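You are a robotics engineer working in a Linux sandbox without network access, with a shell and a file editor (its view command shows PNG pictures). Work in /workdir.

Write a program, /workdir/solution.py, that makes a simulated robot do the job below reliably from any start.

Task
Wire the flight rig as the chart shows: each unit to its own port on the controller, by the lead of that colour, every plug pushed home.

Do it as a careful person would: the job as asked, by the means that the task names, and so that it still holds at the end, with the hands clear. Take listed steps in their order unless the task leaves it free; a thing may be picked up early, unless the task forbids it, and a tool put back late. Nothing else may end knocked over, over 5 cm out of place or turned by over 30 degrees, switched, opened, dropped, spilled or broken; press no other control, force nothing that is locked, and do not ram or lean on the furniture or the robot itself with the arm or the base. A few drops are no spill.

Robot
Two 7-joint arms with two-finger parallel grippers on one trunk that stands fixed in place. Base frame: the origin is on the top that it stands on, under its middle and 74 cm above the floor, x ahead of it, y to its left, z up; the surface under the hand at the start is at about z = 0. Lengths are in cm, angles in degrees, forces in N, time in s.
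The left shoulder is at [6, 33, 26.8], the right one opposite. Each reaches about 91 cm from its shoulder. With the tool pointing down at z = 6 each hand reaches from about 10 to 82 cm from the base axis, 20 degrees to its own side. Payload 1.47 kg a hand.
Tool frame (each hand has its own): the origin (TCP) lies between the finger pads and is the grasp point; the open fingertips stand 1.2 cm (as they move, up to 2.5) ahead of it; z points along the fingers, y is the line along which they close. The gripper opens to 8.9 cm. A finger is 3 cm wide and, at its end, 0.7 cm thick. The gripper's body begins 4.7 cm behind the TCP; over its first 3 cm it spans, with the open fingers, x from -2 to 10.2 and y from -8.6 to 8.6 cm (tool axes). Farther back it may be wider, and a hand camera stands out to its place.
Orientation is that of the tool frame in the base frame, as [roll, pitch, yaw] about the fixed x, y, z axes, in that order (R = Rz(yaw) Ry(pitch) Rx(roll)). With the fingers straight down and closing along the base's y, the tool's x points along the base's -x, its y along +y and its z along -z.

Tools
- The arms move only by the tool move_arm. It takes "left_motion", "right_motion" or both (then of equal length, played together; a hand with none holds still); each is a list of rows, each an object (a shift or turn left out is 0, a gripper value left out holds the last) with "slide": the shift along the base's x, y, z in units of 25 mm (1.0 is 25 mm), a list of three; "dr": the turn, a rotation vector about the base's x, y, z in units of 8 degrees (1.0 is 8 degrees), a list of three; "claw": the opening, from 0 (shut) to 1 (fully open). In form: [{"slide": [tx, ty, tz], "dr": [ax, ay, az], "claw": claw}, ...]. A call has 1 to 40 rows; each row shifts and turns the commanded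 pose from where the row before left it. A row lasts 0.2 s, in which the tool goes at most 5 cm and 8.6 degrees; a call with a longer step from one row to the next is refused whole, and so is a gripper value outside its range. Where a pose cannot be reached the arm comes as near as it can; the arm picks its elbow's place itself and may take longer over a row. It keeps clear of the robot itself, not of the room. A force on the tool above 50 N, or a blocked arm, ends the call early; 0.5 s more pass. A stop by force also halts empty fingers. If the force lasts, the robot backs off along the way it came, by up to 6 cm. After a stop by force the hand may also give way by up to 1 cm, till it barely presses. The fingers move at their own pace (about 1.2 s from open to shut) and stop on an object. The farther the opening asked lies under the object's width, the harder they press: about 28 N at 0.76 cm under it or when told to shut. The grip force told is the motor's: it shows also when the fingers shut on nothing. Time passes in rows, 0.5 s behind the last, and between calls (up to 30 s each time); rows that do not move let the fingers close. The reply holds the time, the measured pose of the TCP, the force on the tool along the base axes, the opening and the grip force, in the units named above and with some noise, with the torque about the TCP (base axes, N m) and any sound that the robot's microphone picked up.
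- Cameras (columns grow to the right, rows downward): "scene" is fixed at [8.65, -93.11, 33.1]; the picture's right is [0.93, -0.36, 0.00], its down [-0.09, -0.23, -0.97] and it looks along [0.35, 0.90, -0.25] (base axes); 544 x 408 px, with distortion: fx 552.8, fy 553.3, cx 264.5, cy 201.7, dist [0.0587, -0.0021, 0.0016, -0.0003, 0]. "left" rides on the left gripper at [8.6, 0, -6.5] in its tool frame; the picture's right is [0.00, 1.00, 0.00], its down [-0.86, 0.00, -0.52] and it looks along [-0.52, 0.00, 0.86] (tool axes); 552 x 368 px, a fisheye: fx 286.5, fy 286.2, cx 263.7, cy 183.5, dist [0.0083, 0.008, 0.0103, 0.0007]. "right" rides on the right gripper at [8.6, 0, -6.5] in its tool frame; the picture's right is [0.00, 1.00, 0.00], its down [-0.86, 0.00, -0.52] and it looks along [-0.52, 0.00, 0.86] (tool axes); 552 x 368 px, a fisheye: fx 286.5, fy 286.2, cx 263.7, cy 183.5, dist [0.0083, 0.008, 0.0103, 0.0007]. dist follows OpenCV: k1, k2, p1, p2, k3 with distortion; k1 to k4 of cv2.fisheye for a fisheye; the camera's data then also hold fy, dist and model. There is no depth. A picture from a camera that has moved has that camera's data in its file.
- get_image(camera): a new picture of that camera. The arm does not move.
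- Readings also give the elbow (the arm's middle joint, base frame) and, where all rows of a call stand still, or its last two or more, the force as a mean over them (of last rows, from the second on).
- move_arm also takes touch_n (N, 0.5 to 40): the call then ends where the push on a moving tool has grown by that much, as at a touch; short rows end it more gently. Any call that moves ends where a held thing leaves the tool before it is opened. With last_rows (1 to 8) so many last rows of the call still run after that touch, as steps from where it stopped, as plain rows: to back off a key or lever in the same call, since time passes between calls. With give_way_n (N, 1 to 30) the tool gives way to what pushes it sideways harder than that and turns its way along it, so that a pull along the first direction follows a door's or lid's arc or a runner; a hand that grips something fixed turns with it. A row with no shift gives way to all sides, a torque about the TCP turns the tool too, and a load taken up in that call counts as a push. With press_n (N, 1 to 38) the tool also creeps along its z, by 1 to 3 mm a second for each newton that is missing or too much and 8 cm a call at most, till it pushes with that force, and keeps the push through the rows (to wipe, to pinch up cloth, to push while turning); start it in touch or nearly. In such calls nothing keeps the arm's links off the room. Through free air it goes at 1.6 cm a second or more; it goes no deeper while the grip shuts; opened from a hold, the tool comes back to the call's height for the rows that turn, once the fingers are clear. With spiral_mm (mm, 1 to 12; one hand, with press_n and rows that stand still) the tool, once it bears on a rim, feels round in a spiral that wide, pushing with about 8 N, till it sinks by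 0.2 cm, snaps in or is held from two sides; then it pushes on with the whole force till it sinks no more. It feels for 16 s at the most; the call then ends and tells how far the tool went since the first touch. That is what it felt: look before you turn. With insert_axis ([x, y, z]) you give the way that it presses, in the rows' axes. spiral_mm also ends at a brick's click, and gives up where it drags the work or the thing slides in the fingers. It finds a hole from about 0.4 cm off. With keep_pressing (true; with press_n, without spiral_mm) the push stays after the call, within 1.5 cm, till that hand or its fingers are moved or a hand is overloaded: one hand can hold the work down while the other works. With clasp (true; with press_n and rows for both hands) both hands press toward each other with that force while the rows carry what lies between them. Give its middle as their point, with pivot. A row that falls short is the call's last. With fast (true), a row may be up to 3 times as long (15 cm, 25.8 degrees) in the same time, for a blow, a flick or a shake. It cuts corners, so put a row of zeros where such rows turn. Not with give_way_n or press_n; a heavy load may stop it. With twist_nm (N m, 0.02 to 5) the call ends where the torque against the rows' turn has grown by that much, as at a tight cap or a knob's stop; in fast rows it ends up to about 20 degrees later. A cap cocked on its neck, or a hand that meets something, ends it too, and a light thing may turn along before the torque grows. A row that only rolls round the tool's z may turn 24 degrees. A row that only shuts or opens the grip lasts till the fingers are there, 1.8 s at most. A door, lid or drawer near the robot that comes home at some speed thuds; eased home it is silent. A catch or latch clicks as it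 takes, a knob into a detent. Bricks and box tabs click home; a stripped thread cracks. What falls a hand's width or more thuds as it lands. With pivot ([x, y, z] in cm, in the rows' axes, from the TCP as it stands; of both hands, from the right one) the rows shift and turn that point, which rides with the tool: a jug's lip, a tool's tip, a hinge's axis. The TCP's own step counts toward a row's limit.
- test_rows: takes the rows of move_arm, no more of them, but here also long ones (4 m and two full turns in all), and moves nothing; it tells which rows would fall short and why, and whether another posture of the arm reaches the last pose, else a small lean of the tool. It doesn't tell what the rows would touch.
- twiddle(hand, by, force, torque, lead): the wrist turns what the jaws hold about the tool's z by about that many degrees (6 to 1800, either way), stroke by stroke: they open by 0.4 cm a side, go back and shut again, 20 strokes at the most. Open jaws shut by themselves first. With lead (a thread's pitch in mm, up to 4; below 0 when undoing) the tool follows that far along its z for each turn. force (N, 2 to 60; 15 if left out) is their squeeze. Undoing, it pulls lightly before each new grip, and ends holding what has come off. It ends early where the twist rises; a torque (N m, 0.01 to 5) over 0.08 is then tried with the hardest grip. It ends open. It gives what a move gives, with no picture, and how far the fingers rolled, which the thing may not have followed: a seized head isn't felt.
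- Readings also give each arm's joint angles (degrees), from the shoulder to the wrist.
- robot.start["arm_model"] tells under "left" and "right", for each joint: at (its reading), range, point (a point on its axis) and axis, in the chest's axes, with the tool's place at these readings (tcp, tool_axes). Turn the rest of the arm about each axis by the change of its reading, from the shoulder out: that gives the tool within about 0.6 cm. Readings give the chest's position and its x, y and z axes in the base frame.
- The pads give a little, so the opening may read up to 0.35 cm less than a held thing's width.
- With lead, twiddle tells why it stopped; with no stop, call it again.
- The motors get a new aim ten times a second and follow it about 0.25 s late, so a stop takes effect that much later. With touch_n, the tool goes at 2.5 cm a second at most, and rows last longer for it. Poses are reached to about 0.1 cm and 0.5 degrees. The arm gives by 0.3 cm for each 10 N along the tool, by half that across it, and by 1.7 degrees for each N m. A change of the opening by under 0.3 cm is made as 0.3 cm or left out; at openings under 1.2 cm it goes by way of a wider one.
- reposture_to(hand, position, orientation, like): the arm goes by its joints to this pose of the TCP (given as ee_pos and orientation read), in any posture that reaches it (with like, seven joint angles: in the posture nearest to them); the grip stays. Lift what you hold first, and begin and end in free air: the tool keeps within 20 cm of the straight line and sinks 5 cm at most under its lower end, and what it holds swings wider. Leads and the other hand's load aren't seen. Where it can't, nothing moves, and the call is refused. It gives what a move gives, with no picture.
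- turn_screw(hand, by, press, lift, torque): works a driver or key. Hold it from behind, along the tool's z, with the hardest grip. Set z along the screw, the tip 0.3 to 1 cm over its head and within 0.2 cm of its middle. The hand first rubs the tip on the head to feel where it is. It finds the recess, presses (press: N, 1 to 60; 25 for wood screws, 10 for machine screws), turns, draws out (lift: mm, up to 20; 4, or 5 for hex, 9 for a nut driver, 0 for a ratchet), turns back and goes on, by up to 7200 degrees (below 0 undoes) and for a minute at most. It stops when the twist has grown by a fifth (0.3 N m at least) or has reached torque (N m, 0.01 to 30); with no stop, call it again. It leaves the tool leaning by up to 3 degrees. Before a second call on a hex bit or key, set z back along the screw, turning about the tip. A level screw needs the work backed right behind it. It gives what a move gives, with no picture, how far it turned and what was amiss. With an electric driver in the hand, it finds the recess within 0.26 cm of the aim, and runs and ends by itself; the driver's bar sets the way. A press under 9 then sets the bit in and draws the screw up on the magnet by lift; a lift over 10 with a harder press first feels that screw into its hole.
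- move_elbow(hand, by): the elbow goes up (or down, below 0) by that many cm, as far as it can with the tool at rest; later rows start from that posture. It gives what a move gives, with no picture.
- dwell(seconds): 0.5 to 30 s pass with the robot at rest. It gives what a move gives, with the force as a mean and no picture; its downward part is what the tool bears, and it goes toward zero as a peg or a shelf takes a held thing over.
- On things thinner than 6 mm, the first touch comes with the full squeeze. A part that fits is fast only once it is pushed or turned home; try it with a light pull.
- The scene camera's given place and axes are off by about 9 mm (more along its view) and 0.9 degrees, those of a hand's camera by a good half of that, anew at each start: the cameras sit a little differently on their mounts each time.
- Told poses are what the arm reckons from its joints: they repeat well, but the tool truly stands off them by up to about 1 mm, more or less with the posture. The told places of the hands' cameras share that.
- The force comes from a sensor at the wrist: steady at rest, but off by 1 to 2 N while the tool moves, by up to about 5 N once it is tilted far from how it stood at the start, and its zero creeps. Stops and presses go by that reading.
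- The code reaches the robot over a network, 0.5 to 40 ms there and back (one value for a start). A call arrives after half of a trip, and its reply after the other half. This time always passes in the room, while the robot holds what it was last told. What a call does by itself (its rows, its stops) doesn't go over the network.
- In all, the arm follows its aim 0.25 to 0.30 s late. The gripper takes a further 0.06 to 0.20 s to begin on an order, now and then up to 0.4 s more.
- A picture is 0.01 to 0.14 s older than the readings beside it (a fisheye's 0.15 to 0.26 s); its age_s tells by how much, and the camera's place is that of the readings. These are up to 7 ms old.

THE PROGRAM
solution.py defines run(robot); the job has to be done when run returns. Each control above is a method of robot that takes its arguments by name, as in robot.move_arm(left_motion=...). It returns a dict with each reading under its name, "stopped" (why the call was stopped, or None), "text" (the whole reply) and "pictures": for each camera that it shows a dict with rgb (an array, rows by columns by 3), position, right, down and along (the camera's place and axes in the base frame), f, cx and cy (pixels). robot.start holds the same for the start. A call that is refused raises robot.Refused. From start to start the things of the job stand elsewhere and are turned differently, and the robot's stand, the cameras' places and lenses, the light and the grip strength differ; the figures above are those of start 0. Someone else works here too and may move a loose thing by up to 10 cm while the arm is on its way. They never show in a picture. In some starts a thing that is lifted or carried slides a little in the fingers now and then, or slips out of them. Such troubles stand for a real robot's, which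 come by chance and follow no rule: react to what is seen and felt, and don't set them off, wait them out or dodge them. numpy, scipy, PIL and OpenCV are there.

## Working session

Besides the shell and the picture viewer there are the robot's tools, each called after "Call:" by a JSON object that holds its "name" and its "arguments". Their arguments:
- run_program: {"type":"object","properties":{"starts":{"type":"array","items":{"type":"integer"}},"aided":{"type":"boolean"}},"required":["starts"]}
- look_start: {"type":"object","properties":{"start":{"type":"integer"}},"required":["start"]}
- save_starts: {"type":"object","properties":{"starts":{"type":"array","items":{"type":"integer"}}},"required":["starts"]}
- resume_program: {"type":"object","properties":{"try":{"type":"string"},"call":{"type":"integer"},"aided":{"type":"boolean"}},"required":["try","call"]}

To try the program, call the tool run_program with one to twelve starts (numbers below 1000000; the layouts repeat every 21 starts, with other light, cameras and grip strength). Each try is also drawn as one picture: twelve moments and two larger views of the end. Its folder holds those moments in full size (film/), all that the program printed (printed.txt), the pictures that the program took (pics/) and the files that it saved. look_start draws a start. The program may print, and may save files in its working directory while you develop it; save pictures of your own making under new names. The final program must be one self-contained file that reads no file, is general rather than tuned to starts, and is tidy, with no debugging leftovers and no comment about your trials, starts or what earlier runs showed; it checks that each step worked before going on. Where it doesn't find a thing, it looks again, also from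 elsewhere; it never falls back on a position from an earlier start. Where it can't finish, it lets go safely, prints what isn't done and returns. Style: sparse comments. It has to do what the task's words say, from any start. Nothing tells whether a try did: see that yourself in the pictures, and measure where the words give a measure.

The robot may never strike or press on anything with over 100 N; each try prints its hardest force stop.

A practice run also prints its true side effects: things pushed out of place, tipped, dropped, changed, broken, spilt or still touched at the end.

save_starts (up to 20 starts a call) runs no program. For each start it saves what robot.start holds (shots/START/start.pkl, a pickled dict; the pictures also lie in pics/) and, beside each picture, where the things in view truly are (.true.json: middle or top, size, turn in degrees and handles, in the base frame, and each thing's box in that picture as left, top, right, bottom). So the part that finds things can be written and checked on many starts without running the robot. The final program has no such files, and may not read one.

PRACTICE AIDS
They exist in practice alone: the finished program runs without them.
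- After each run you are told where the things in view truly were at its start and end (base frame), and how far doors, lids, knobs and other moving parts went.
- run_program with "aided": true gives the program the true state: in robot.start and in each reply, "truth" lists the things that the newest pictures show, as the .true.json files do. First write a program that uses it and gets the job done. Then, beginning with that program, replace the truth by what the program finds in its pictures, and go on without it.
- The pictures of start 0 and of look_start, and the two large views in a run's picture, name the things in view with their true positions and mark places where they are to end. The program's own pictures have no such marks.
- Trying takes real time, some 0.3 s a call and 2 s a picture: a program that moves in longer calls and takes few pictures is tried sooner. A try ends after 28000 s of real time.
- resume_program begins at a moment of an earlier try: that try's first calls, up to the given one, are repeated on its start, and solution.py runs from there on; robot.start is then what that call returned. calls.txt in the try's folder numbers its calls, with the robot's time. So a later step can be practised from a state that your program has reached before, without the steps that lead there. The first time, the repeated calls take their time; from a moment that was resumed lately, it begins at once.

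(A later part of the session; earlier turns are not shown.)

View /workdir/runs/033_start211/film.png

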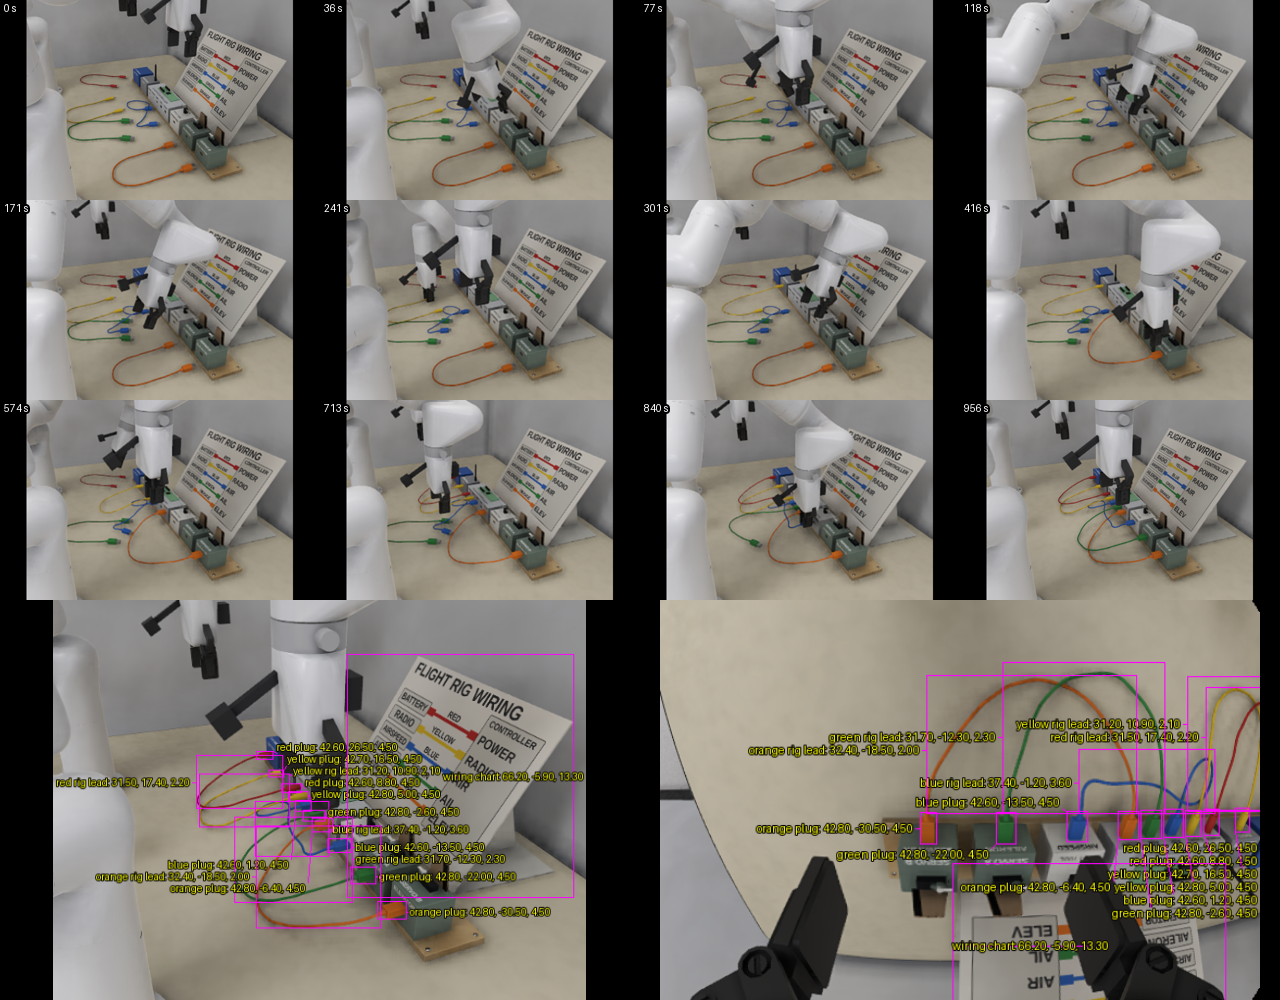

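View /workdir/runs/033_start214/film.png

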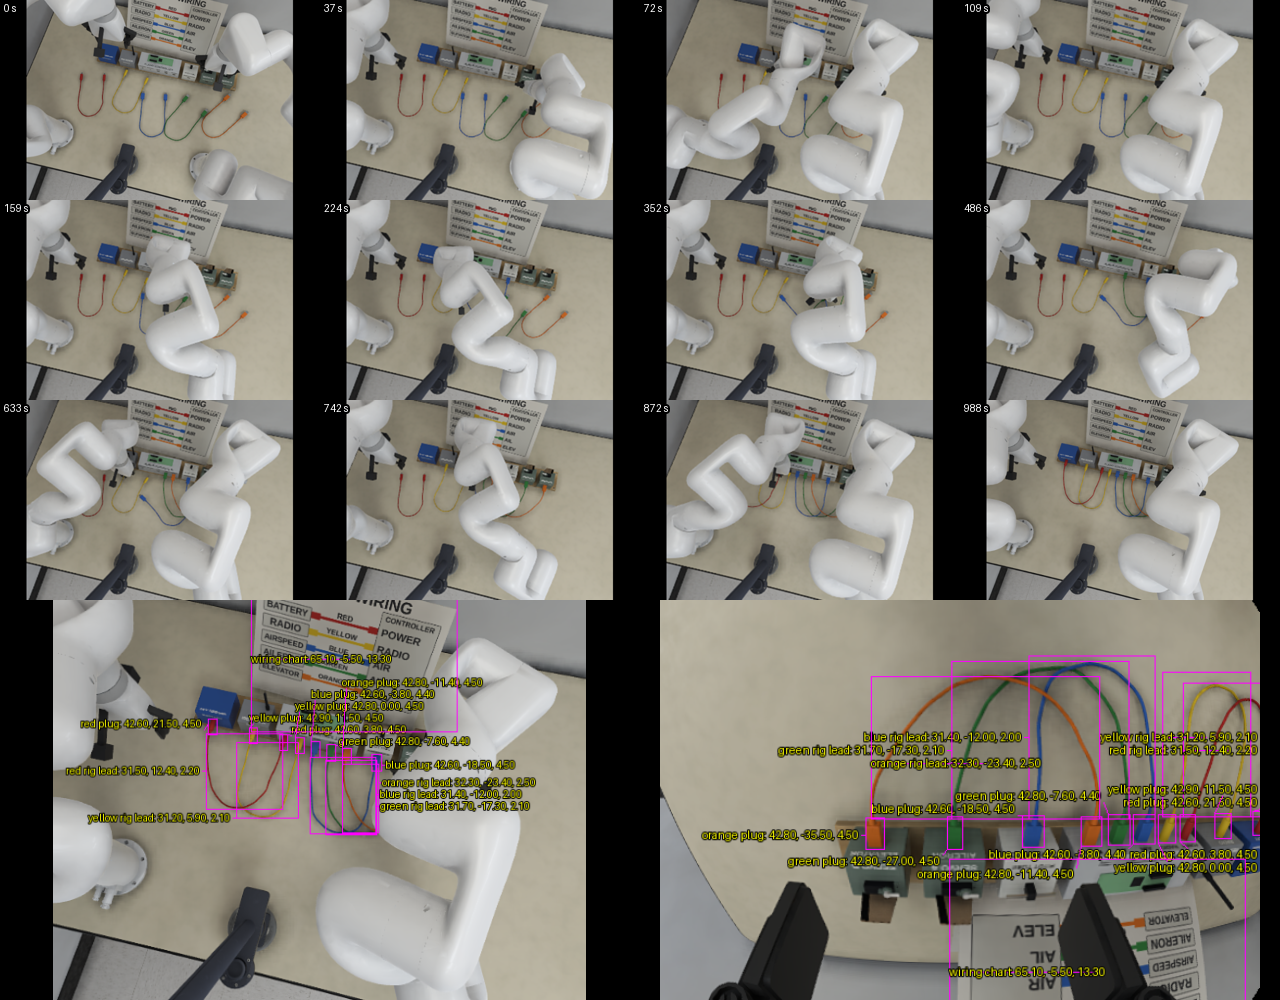

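View /workdir/runs/033_start216/film.png

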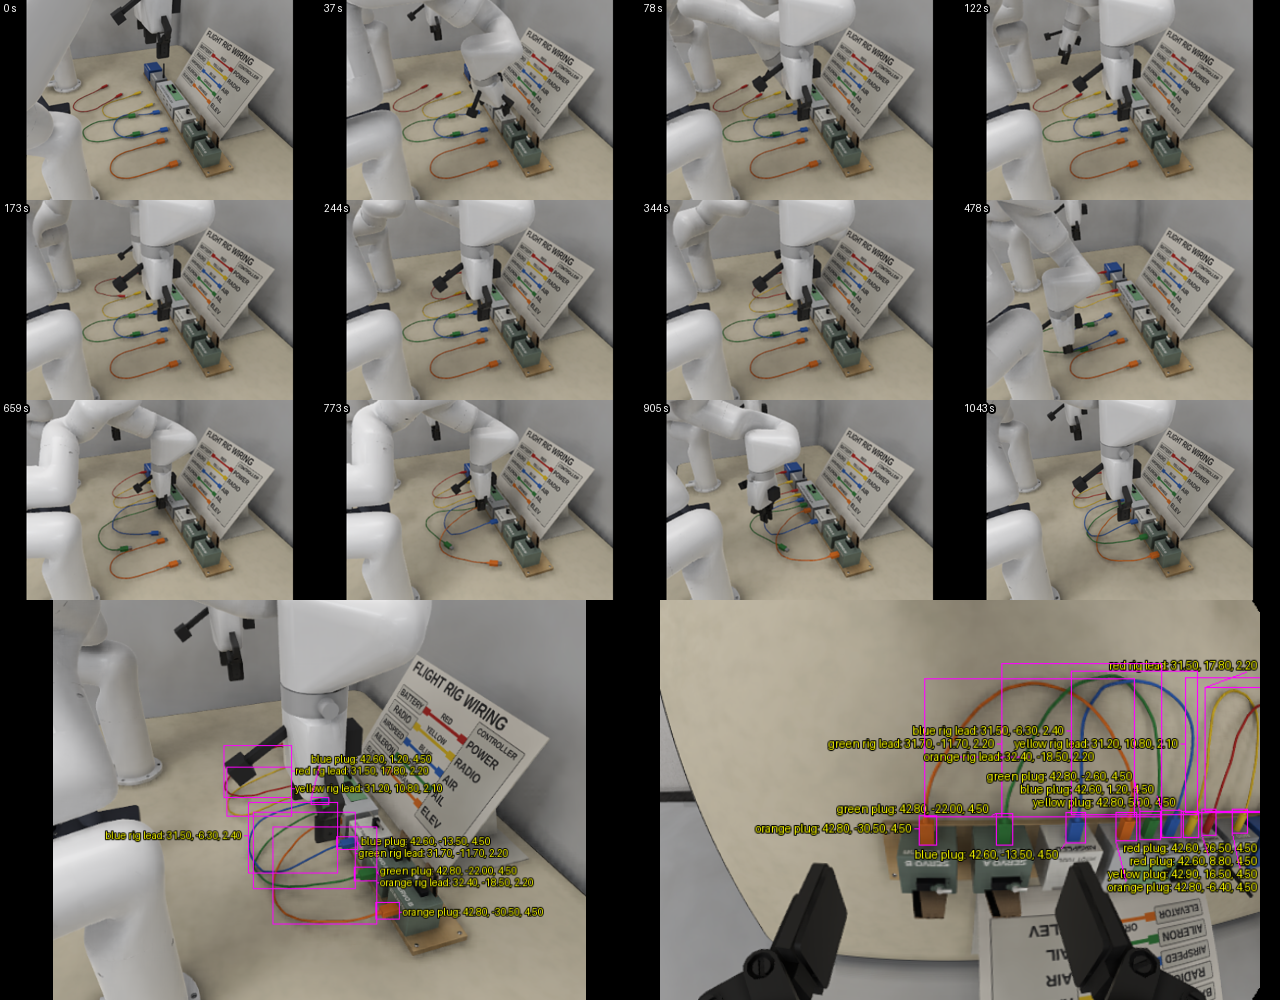

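```bash
cd /workdir && cmp solution.py final_v5.py && echo same && grep -nE "open\(|pickle|truth|imwrite|\.save\(|import os|trace" solution.py; for d in runs/031_start* runs/033_start*; do echo "== $d"; cat $d/printed.txt; done; sed -n 1130,1362p solution.py
```

```text
same
== runs/031_start200
All ten plugs are home.
== runs/031_start201
Setback: the orange plug didn't go into ELEV
Setback: the orange plug didn't go into elevator
All ten plugs are home.
== runs/031_start202
Setback: the yellow plug was pushed away
All ten plugs are home.
== runs/031_start203
All ten plugs are home.
== runs/031_start204
All ten plugs are home.
== runs/031_start205
Setback: the yellow plug isn't where it was
Setback: the right hand didn't get there: stopped in row 29 (right hand): the force on the tool changed by as much as was asked; the commanded pose now lies on the row's line, as far along as the tool got
Setback: no plug sits in AIL
Setback: the green plug has moved
Setback: the fingers missed the green lead
Setback: the fingers missed the green lead
All ten plugs are home.
== runs/031_start206
All ten plugs are home.
== runs/031_start207
All ten plugs are home.
== runs/031_start208
All ten plugs are home.
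== runs/031_start209
Setback: no plug sits in airspeed
All ten plugs are home.
== runs/031_start210
All ten plugs are home.
== runs/033_start211
All ten plugs are home.
== runs/033_start212
All ten plugs are home.
== runs/033_start213
All ten plugs are home.
== runs/033_start214
Setback: the blue plug was pushed away
All ten plugs are home.
== runs/033_start215
All ten plugs are home.
== runs/033_start216
Setback: no room to take hold of the green lead
All ten plugs are home.
== runs/033_start217
All ten plugs are home.
== runs/033_start218
All ten plugs are home.
== runs/033_start219
All ten plugs are home.
== runs/033_start220
All ten plugs are home.
            self.roll_over(hand)
            raise Setback("the %s plug lay on its side" % plug.colour)
        if abs(hand.read("width") - plug.kind.width) > 0.16:
            raise Setback("the fingers didn't close on the %s plug alone" % plug.colour)
        held = seen.within(hand.at, hand.axes)
        return Plug(plug.colour, plug.kind, held.at * [1, 0, 1], TOOL_DOWN @ frame(0, seen.pitch))

    def still_held(self, hand, held):
        """Whether the camera sees a plug where it was taken in the fingers."""
        expected = held.carried(hand.at, hand.axes)
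        seen, overlap = fit_plug([hand.look()], expected, [0.6, 0.2, 0, 0, 0, 2], (0.9, 0.5, 0.3))
        return overlap > 0.65 and abs((seen.middle - expected.middle) @ expected.ahead) < 0.45

    def aim(self, held, index, gap):
        """The tool's pose that holds a plug square to its socket, with this gap before the face."""
        axes = self.rig.axes @ held.axes.T
        return self.rig.sockets[index] - gap * self.rig.ahead - axes @ held.at, axes

    def gap(self, hand, held, index):
        return (self.rig.sockets[index] - held.carried(hand.at, hand.axes).at) @ self.rig.ahead

    def carry(self, hand, at, axes, height=CARRY_HEIGHT):
        """Takes a held plug over the other leads, keeping in front of the rig, and stops if its cord pulls."""
        depth, offset, _ = self.rig.local(hand.at)
        stops = [(level(hand.at, height), None)]
        if depth > -4.0:
            stops.append((self.rig.place(-5.0, offset, height), None))
        for place, turned in stops + [(level(at, height), axes)]:
            hand.go(place, turned, speed=2.5, within=1.0, touch_n=6)
        hand.go(at, axes, speed=2.5, within=0.3, touch_n=5)

    def push(self, hand, held, index):
        """Pushes a plug in, giving way sideways; whether it snapped home."""
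        axes = self.aim(held, index, 0.0)[1]
        zero, start, felt_round = hand.read("contact_force"), hand.at, False
        for _ in range(40):
            force = self.rig.axes.T @ (hand.read("contact_force") - zero)
            drift = np.linalg.norm(self.rig.axes.T[1:] @ (hand.at - start))
            gap = self.gap(hand, held, index)
            if hand.heard("snap", "click") and gap < 0.6:
                return True
            if -force[0] > 14 and gap > 0.55 and not felt_round:
                hand.play(-0.2 * self.rig.ahead)
                hand.play(rows=1, still=11, press_n=10, insert_axis=self.rig.ahead.tolist(), spiral_mm=5)
                start, felt_round = hand.at, True
                continue
            if -force[0] > (16 if gap > 0.55 else 32) or drift > 0.45 or gap < -0.7:
                break
            shift = [0.22 if -force[0] < 3 else 0.12, *np.clip(0.025 * force[1:], -0.15, 0.15)]
            hand.play(self.rig.axes @ shift, 0.7 * hand.turn_to(axes))
        return False

    def in_socket(self, view, index):
        """The plug as it shows at its socket; None where it doesn't show there."""
        plug, overlap = fit_plug([view], self.seated(index), [0.7, 0.15, 0, 0, 0, 4])
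        return plug if overlap > 0.6 else None

    def sits_well(self, plug):
        return (plug is not None and -self.rig.local(plug.at)[0] < FLUSH_WITHIN
                and abs(wrap(plug.yaw - self.rig.yaw)) < SQUARE_WITHIN)

    def insert(self, hand, held, index):
        """Takes a held plug to its socket and pushes it home; else lays it down again."""
        origin, tip = (hand.at, hand.axes), held.kind.tip
        try:
            self.carry(hand, *self.aim(held, index, tip + 1.2))
            if not self.still_held(hand, held):
                raise Setback("the %s plug has slipped" % held.colour)
            hand.go(*self.aim(held, index, tip + 0.35), speed=2.0, within=0.04, touch_n=5)
            if not self.push(hand, held, index):
                out = tip + 0.8 - self.gap(hand, held, index)
                hand.play(-0.25 * self.rig.ahead)
                if hand.reach(hand.at - out * self.rig.ahead, speed=1.5, touch_n=14):
                    raise Setback("the %s plug didn't go into %s" % (held.colour, SOCKETS[index].name))
        except Setback:
            if hand.read("width") > 0.15:
                self.lay_down(hand, *origin)
            raise
        hand.let_go(back=1.0)
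        self.home.add(index)
        self.confirm(index, hand.look())

    def lay_down(self, hand, at, axes, height=CARRY_HEIGHT):
        at = at - max(self.rig.local(at)[0] + 6.0, 0.0) * self.rig.ahead
        try:
            self.carry(hand, at + 0.2 * UP, axes, height)
        except Setback:
            hand.reach(level(hand.at, at[2] + 0.2), speed=2.5, touch_n=4)

    def roll_over(self, hand):
        """Leans the hand over, low above the table, so that the plug in it will fall onto its broad face.

        The cord's twist may undo this, so it goes either way by turns where there is room.
        """
        origin = hand.at, hand.axes
        at = hand.at - max(self.rig.local(hand.at)[0] + 11.0, 0.0) * self.rig.ahead
        self.rolls += 1
        sense = hand.side if self.rolls % 2 == 0 and hand.side * at[1] < 22 else -hand.side
        try:
            self.carry(hand, level(at, 3.3), tool(self.rig.yaw, 0, 58 * sense))
        except Setback:
            if hand.at[2] > 4.5:
                self.lay_down(hand, *origin)

    def confirm(self, index, view):
        """Checks by sight that a plug is home, and else pushes it again; whether nothing is left to do for it."""
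        hand, plug = self.use(self.rig.sockets[index][1]), self.in_socket(view, index)
        for side in (-5, 5):
            if not self.sits_well(plug):
                view = hand.look_from(self.rig.place(-9, self.rig.offsets[index] + side, 16), tool(self.rig.yaw))
                plug = self.in_socket(view, index) or plug
        if self.sits_well(plug):
            self.ill_seated.discard(index)
            return True
        if plug is None or -self.rig.local(plug.at)[0] > plug.kind.tip + 0.2:
            self.home.discard(index)
            raise Setback("no plug sits in %s" % SOCKETS[index].name)
        self.ill_seated.add(index)
        self.second_pushes[index] += 1
        if self.second_pushes[index] > 3:
            return True
        grip = body_grip(plug, GRIP_BACK + 0.3)
        self.push(hand, self.take(hand, plug, grip, grip), index)
        hand.let_go(back=1.0)
        self.in_doubt = True
        return False

    def recover(self, hand, setback):
        print("Setback: %s" % setback)
        hand.let_go()
        hand.park()

    def tug(self, hand, scene, least):
        """Draws a plug by its lead to where it can be grasped."""
        anchors = [plug.stub()[-1] for plug in map(self.seated, self.home) if plug.colour == scene.plug.colour]
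        entry, grip, shift = plan_tug(scene, anchors, least)
        if not hand.travel(level(entry.at, HOVER_HEIGHT), tool(grip.yaw), opening=entry.opening):
            raise Setback("the %s lead is out of reach" % scene.plug.colour)
        hand.enter(entry, grip)
        hand.set_fingers(0.0)
        if hand.read("width") < 0.12:
            raise Setback("the fingers missed the %s lead" % scene.plug.colour)
        if hand.reach(hand.at + 0.5 * UP, speed=2.0, touch_n=5):
            hand.reach(hand.at + shift, speed=2.5, touch_n=3)
        hand.let_go()

    def attempt(self, move, aside):
        """One go at a plug: into its socket, to a safer place, or out from under what hinders the grasp."""
        index = move.index
        hand = self.use(move.plug.middle[1] + (0.0 if aside else self.rig.sockets[index][1]))
        self.freed = None
        try:
            scene = self.survey(hand, move.plug, wide=self.setbacks[index] > 1)
            plug = scene.plug
            if self.setbacks[index] > 1:
                hand.park()
            way = None if self.misses[index] > 1 or abs(plug.pitch) > 15 else plan_grasp(scene)
            if way is None:
                if not aside:
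                    self.misses[index] = 0
                    self.setbacks[index] += 1
                    self.tug(hand, scene, min(2.0 + self.setbacks[index], 6.0))
                    self.freed = index
                return
            self.misses[index] += not aside
            spot = plan_spot(scene, self.rig, *aside) if aside else None
            held = self.take(hand, plug, *way)
            back = withdrawal(scene, *way)
            if back:
                hand.reach(hand.at - back * heading(plug.yaw) + 0.1 * UP, speed=2.0, touch_n=3)
            if aside:
                axes = spot.axes @ held.axes.T
                self.lay_down(hand, spot.at - axes @ held.at, axes, CARRY_HEIGHT + 0.4 * np.linalg.norm(aside[1]))
                hand.let_go()
            else:
                self.insert(hand, held, index)
        except (Setback, self.refused) as setback:
            self.setbacks[index] += 1
            self.recover(hand, setback)
        finally:
            self.loose = [plug for plug in self.loose if plug.colour != move.plug.colour]

    def inspect(self):
        """Looks over all sockets; whether every plug that was pushed in is still home."""
        fine, self.in_doubt = True, False
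        for hand in self.hands:
            hand.heard_pop = False
        for group in ((0, 1), (2, 3, 4), (5, 6, 7), (8, 9)):
            at = self.rig.place(-5, self.rig.offsets[list(group)].mean(), 14)
            view = self.use(at[1]).look_from(at, tool(self.rig.yaw))
            self.home.update(index for index in set(group) - self.home if self.in_socket(view, index))
            for index in self.home.intersection(group):
                try:
                    fine &= self.confirm(index, view)
                except (Setback, self.refused) as setback:
                    self.recover(self.use(self.rig.sockets[index][1]), setback)
                    fine = False
        self.loose = []
        return fine

    def work(self):
        for hand in sorted(self.hands, key=lambda hand: hand.side * hand.at[1]):
            hand.park()
        self.measure_rig()
        self.read_chart()
        near, fruitless = self.rig.sockets[0], 0
        for _ in range(MOST_ROUNDS):
            if self.in_doubt or any(hand.heard_pop for hand in self.hands):
                self.inspect()
            self.locate(near)
            if self.loose:
                move, aside = self.choose()
                self.attempt(move, aside)
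                near = move.plug.middle
            elif self.inspect():
                fruitless += 1
                if len(self.home) == len(SOCKETS) or fruitless > 2:
                    return
        self.inspect()


def run(robot):
    job = Job(robot)
    try:
        job.work()
    except (Setback, robot.Refused) as setback:
        print("Stopped: %s" % setback)
    for hand in job.hands:
        with suppress(robot.Refused):
            hand.let_go()
            hand.park()
    undone = [socket.name for index, socket in enumerate(SOCKETS) if index not in job.home - job.ill_seated]
    print("Not done: no plug is home in " + ", ".join(undone) if undone else "All ten plugs are home.")
```

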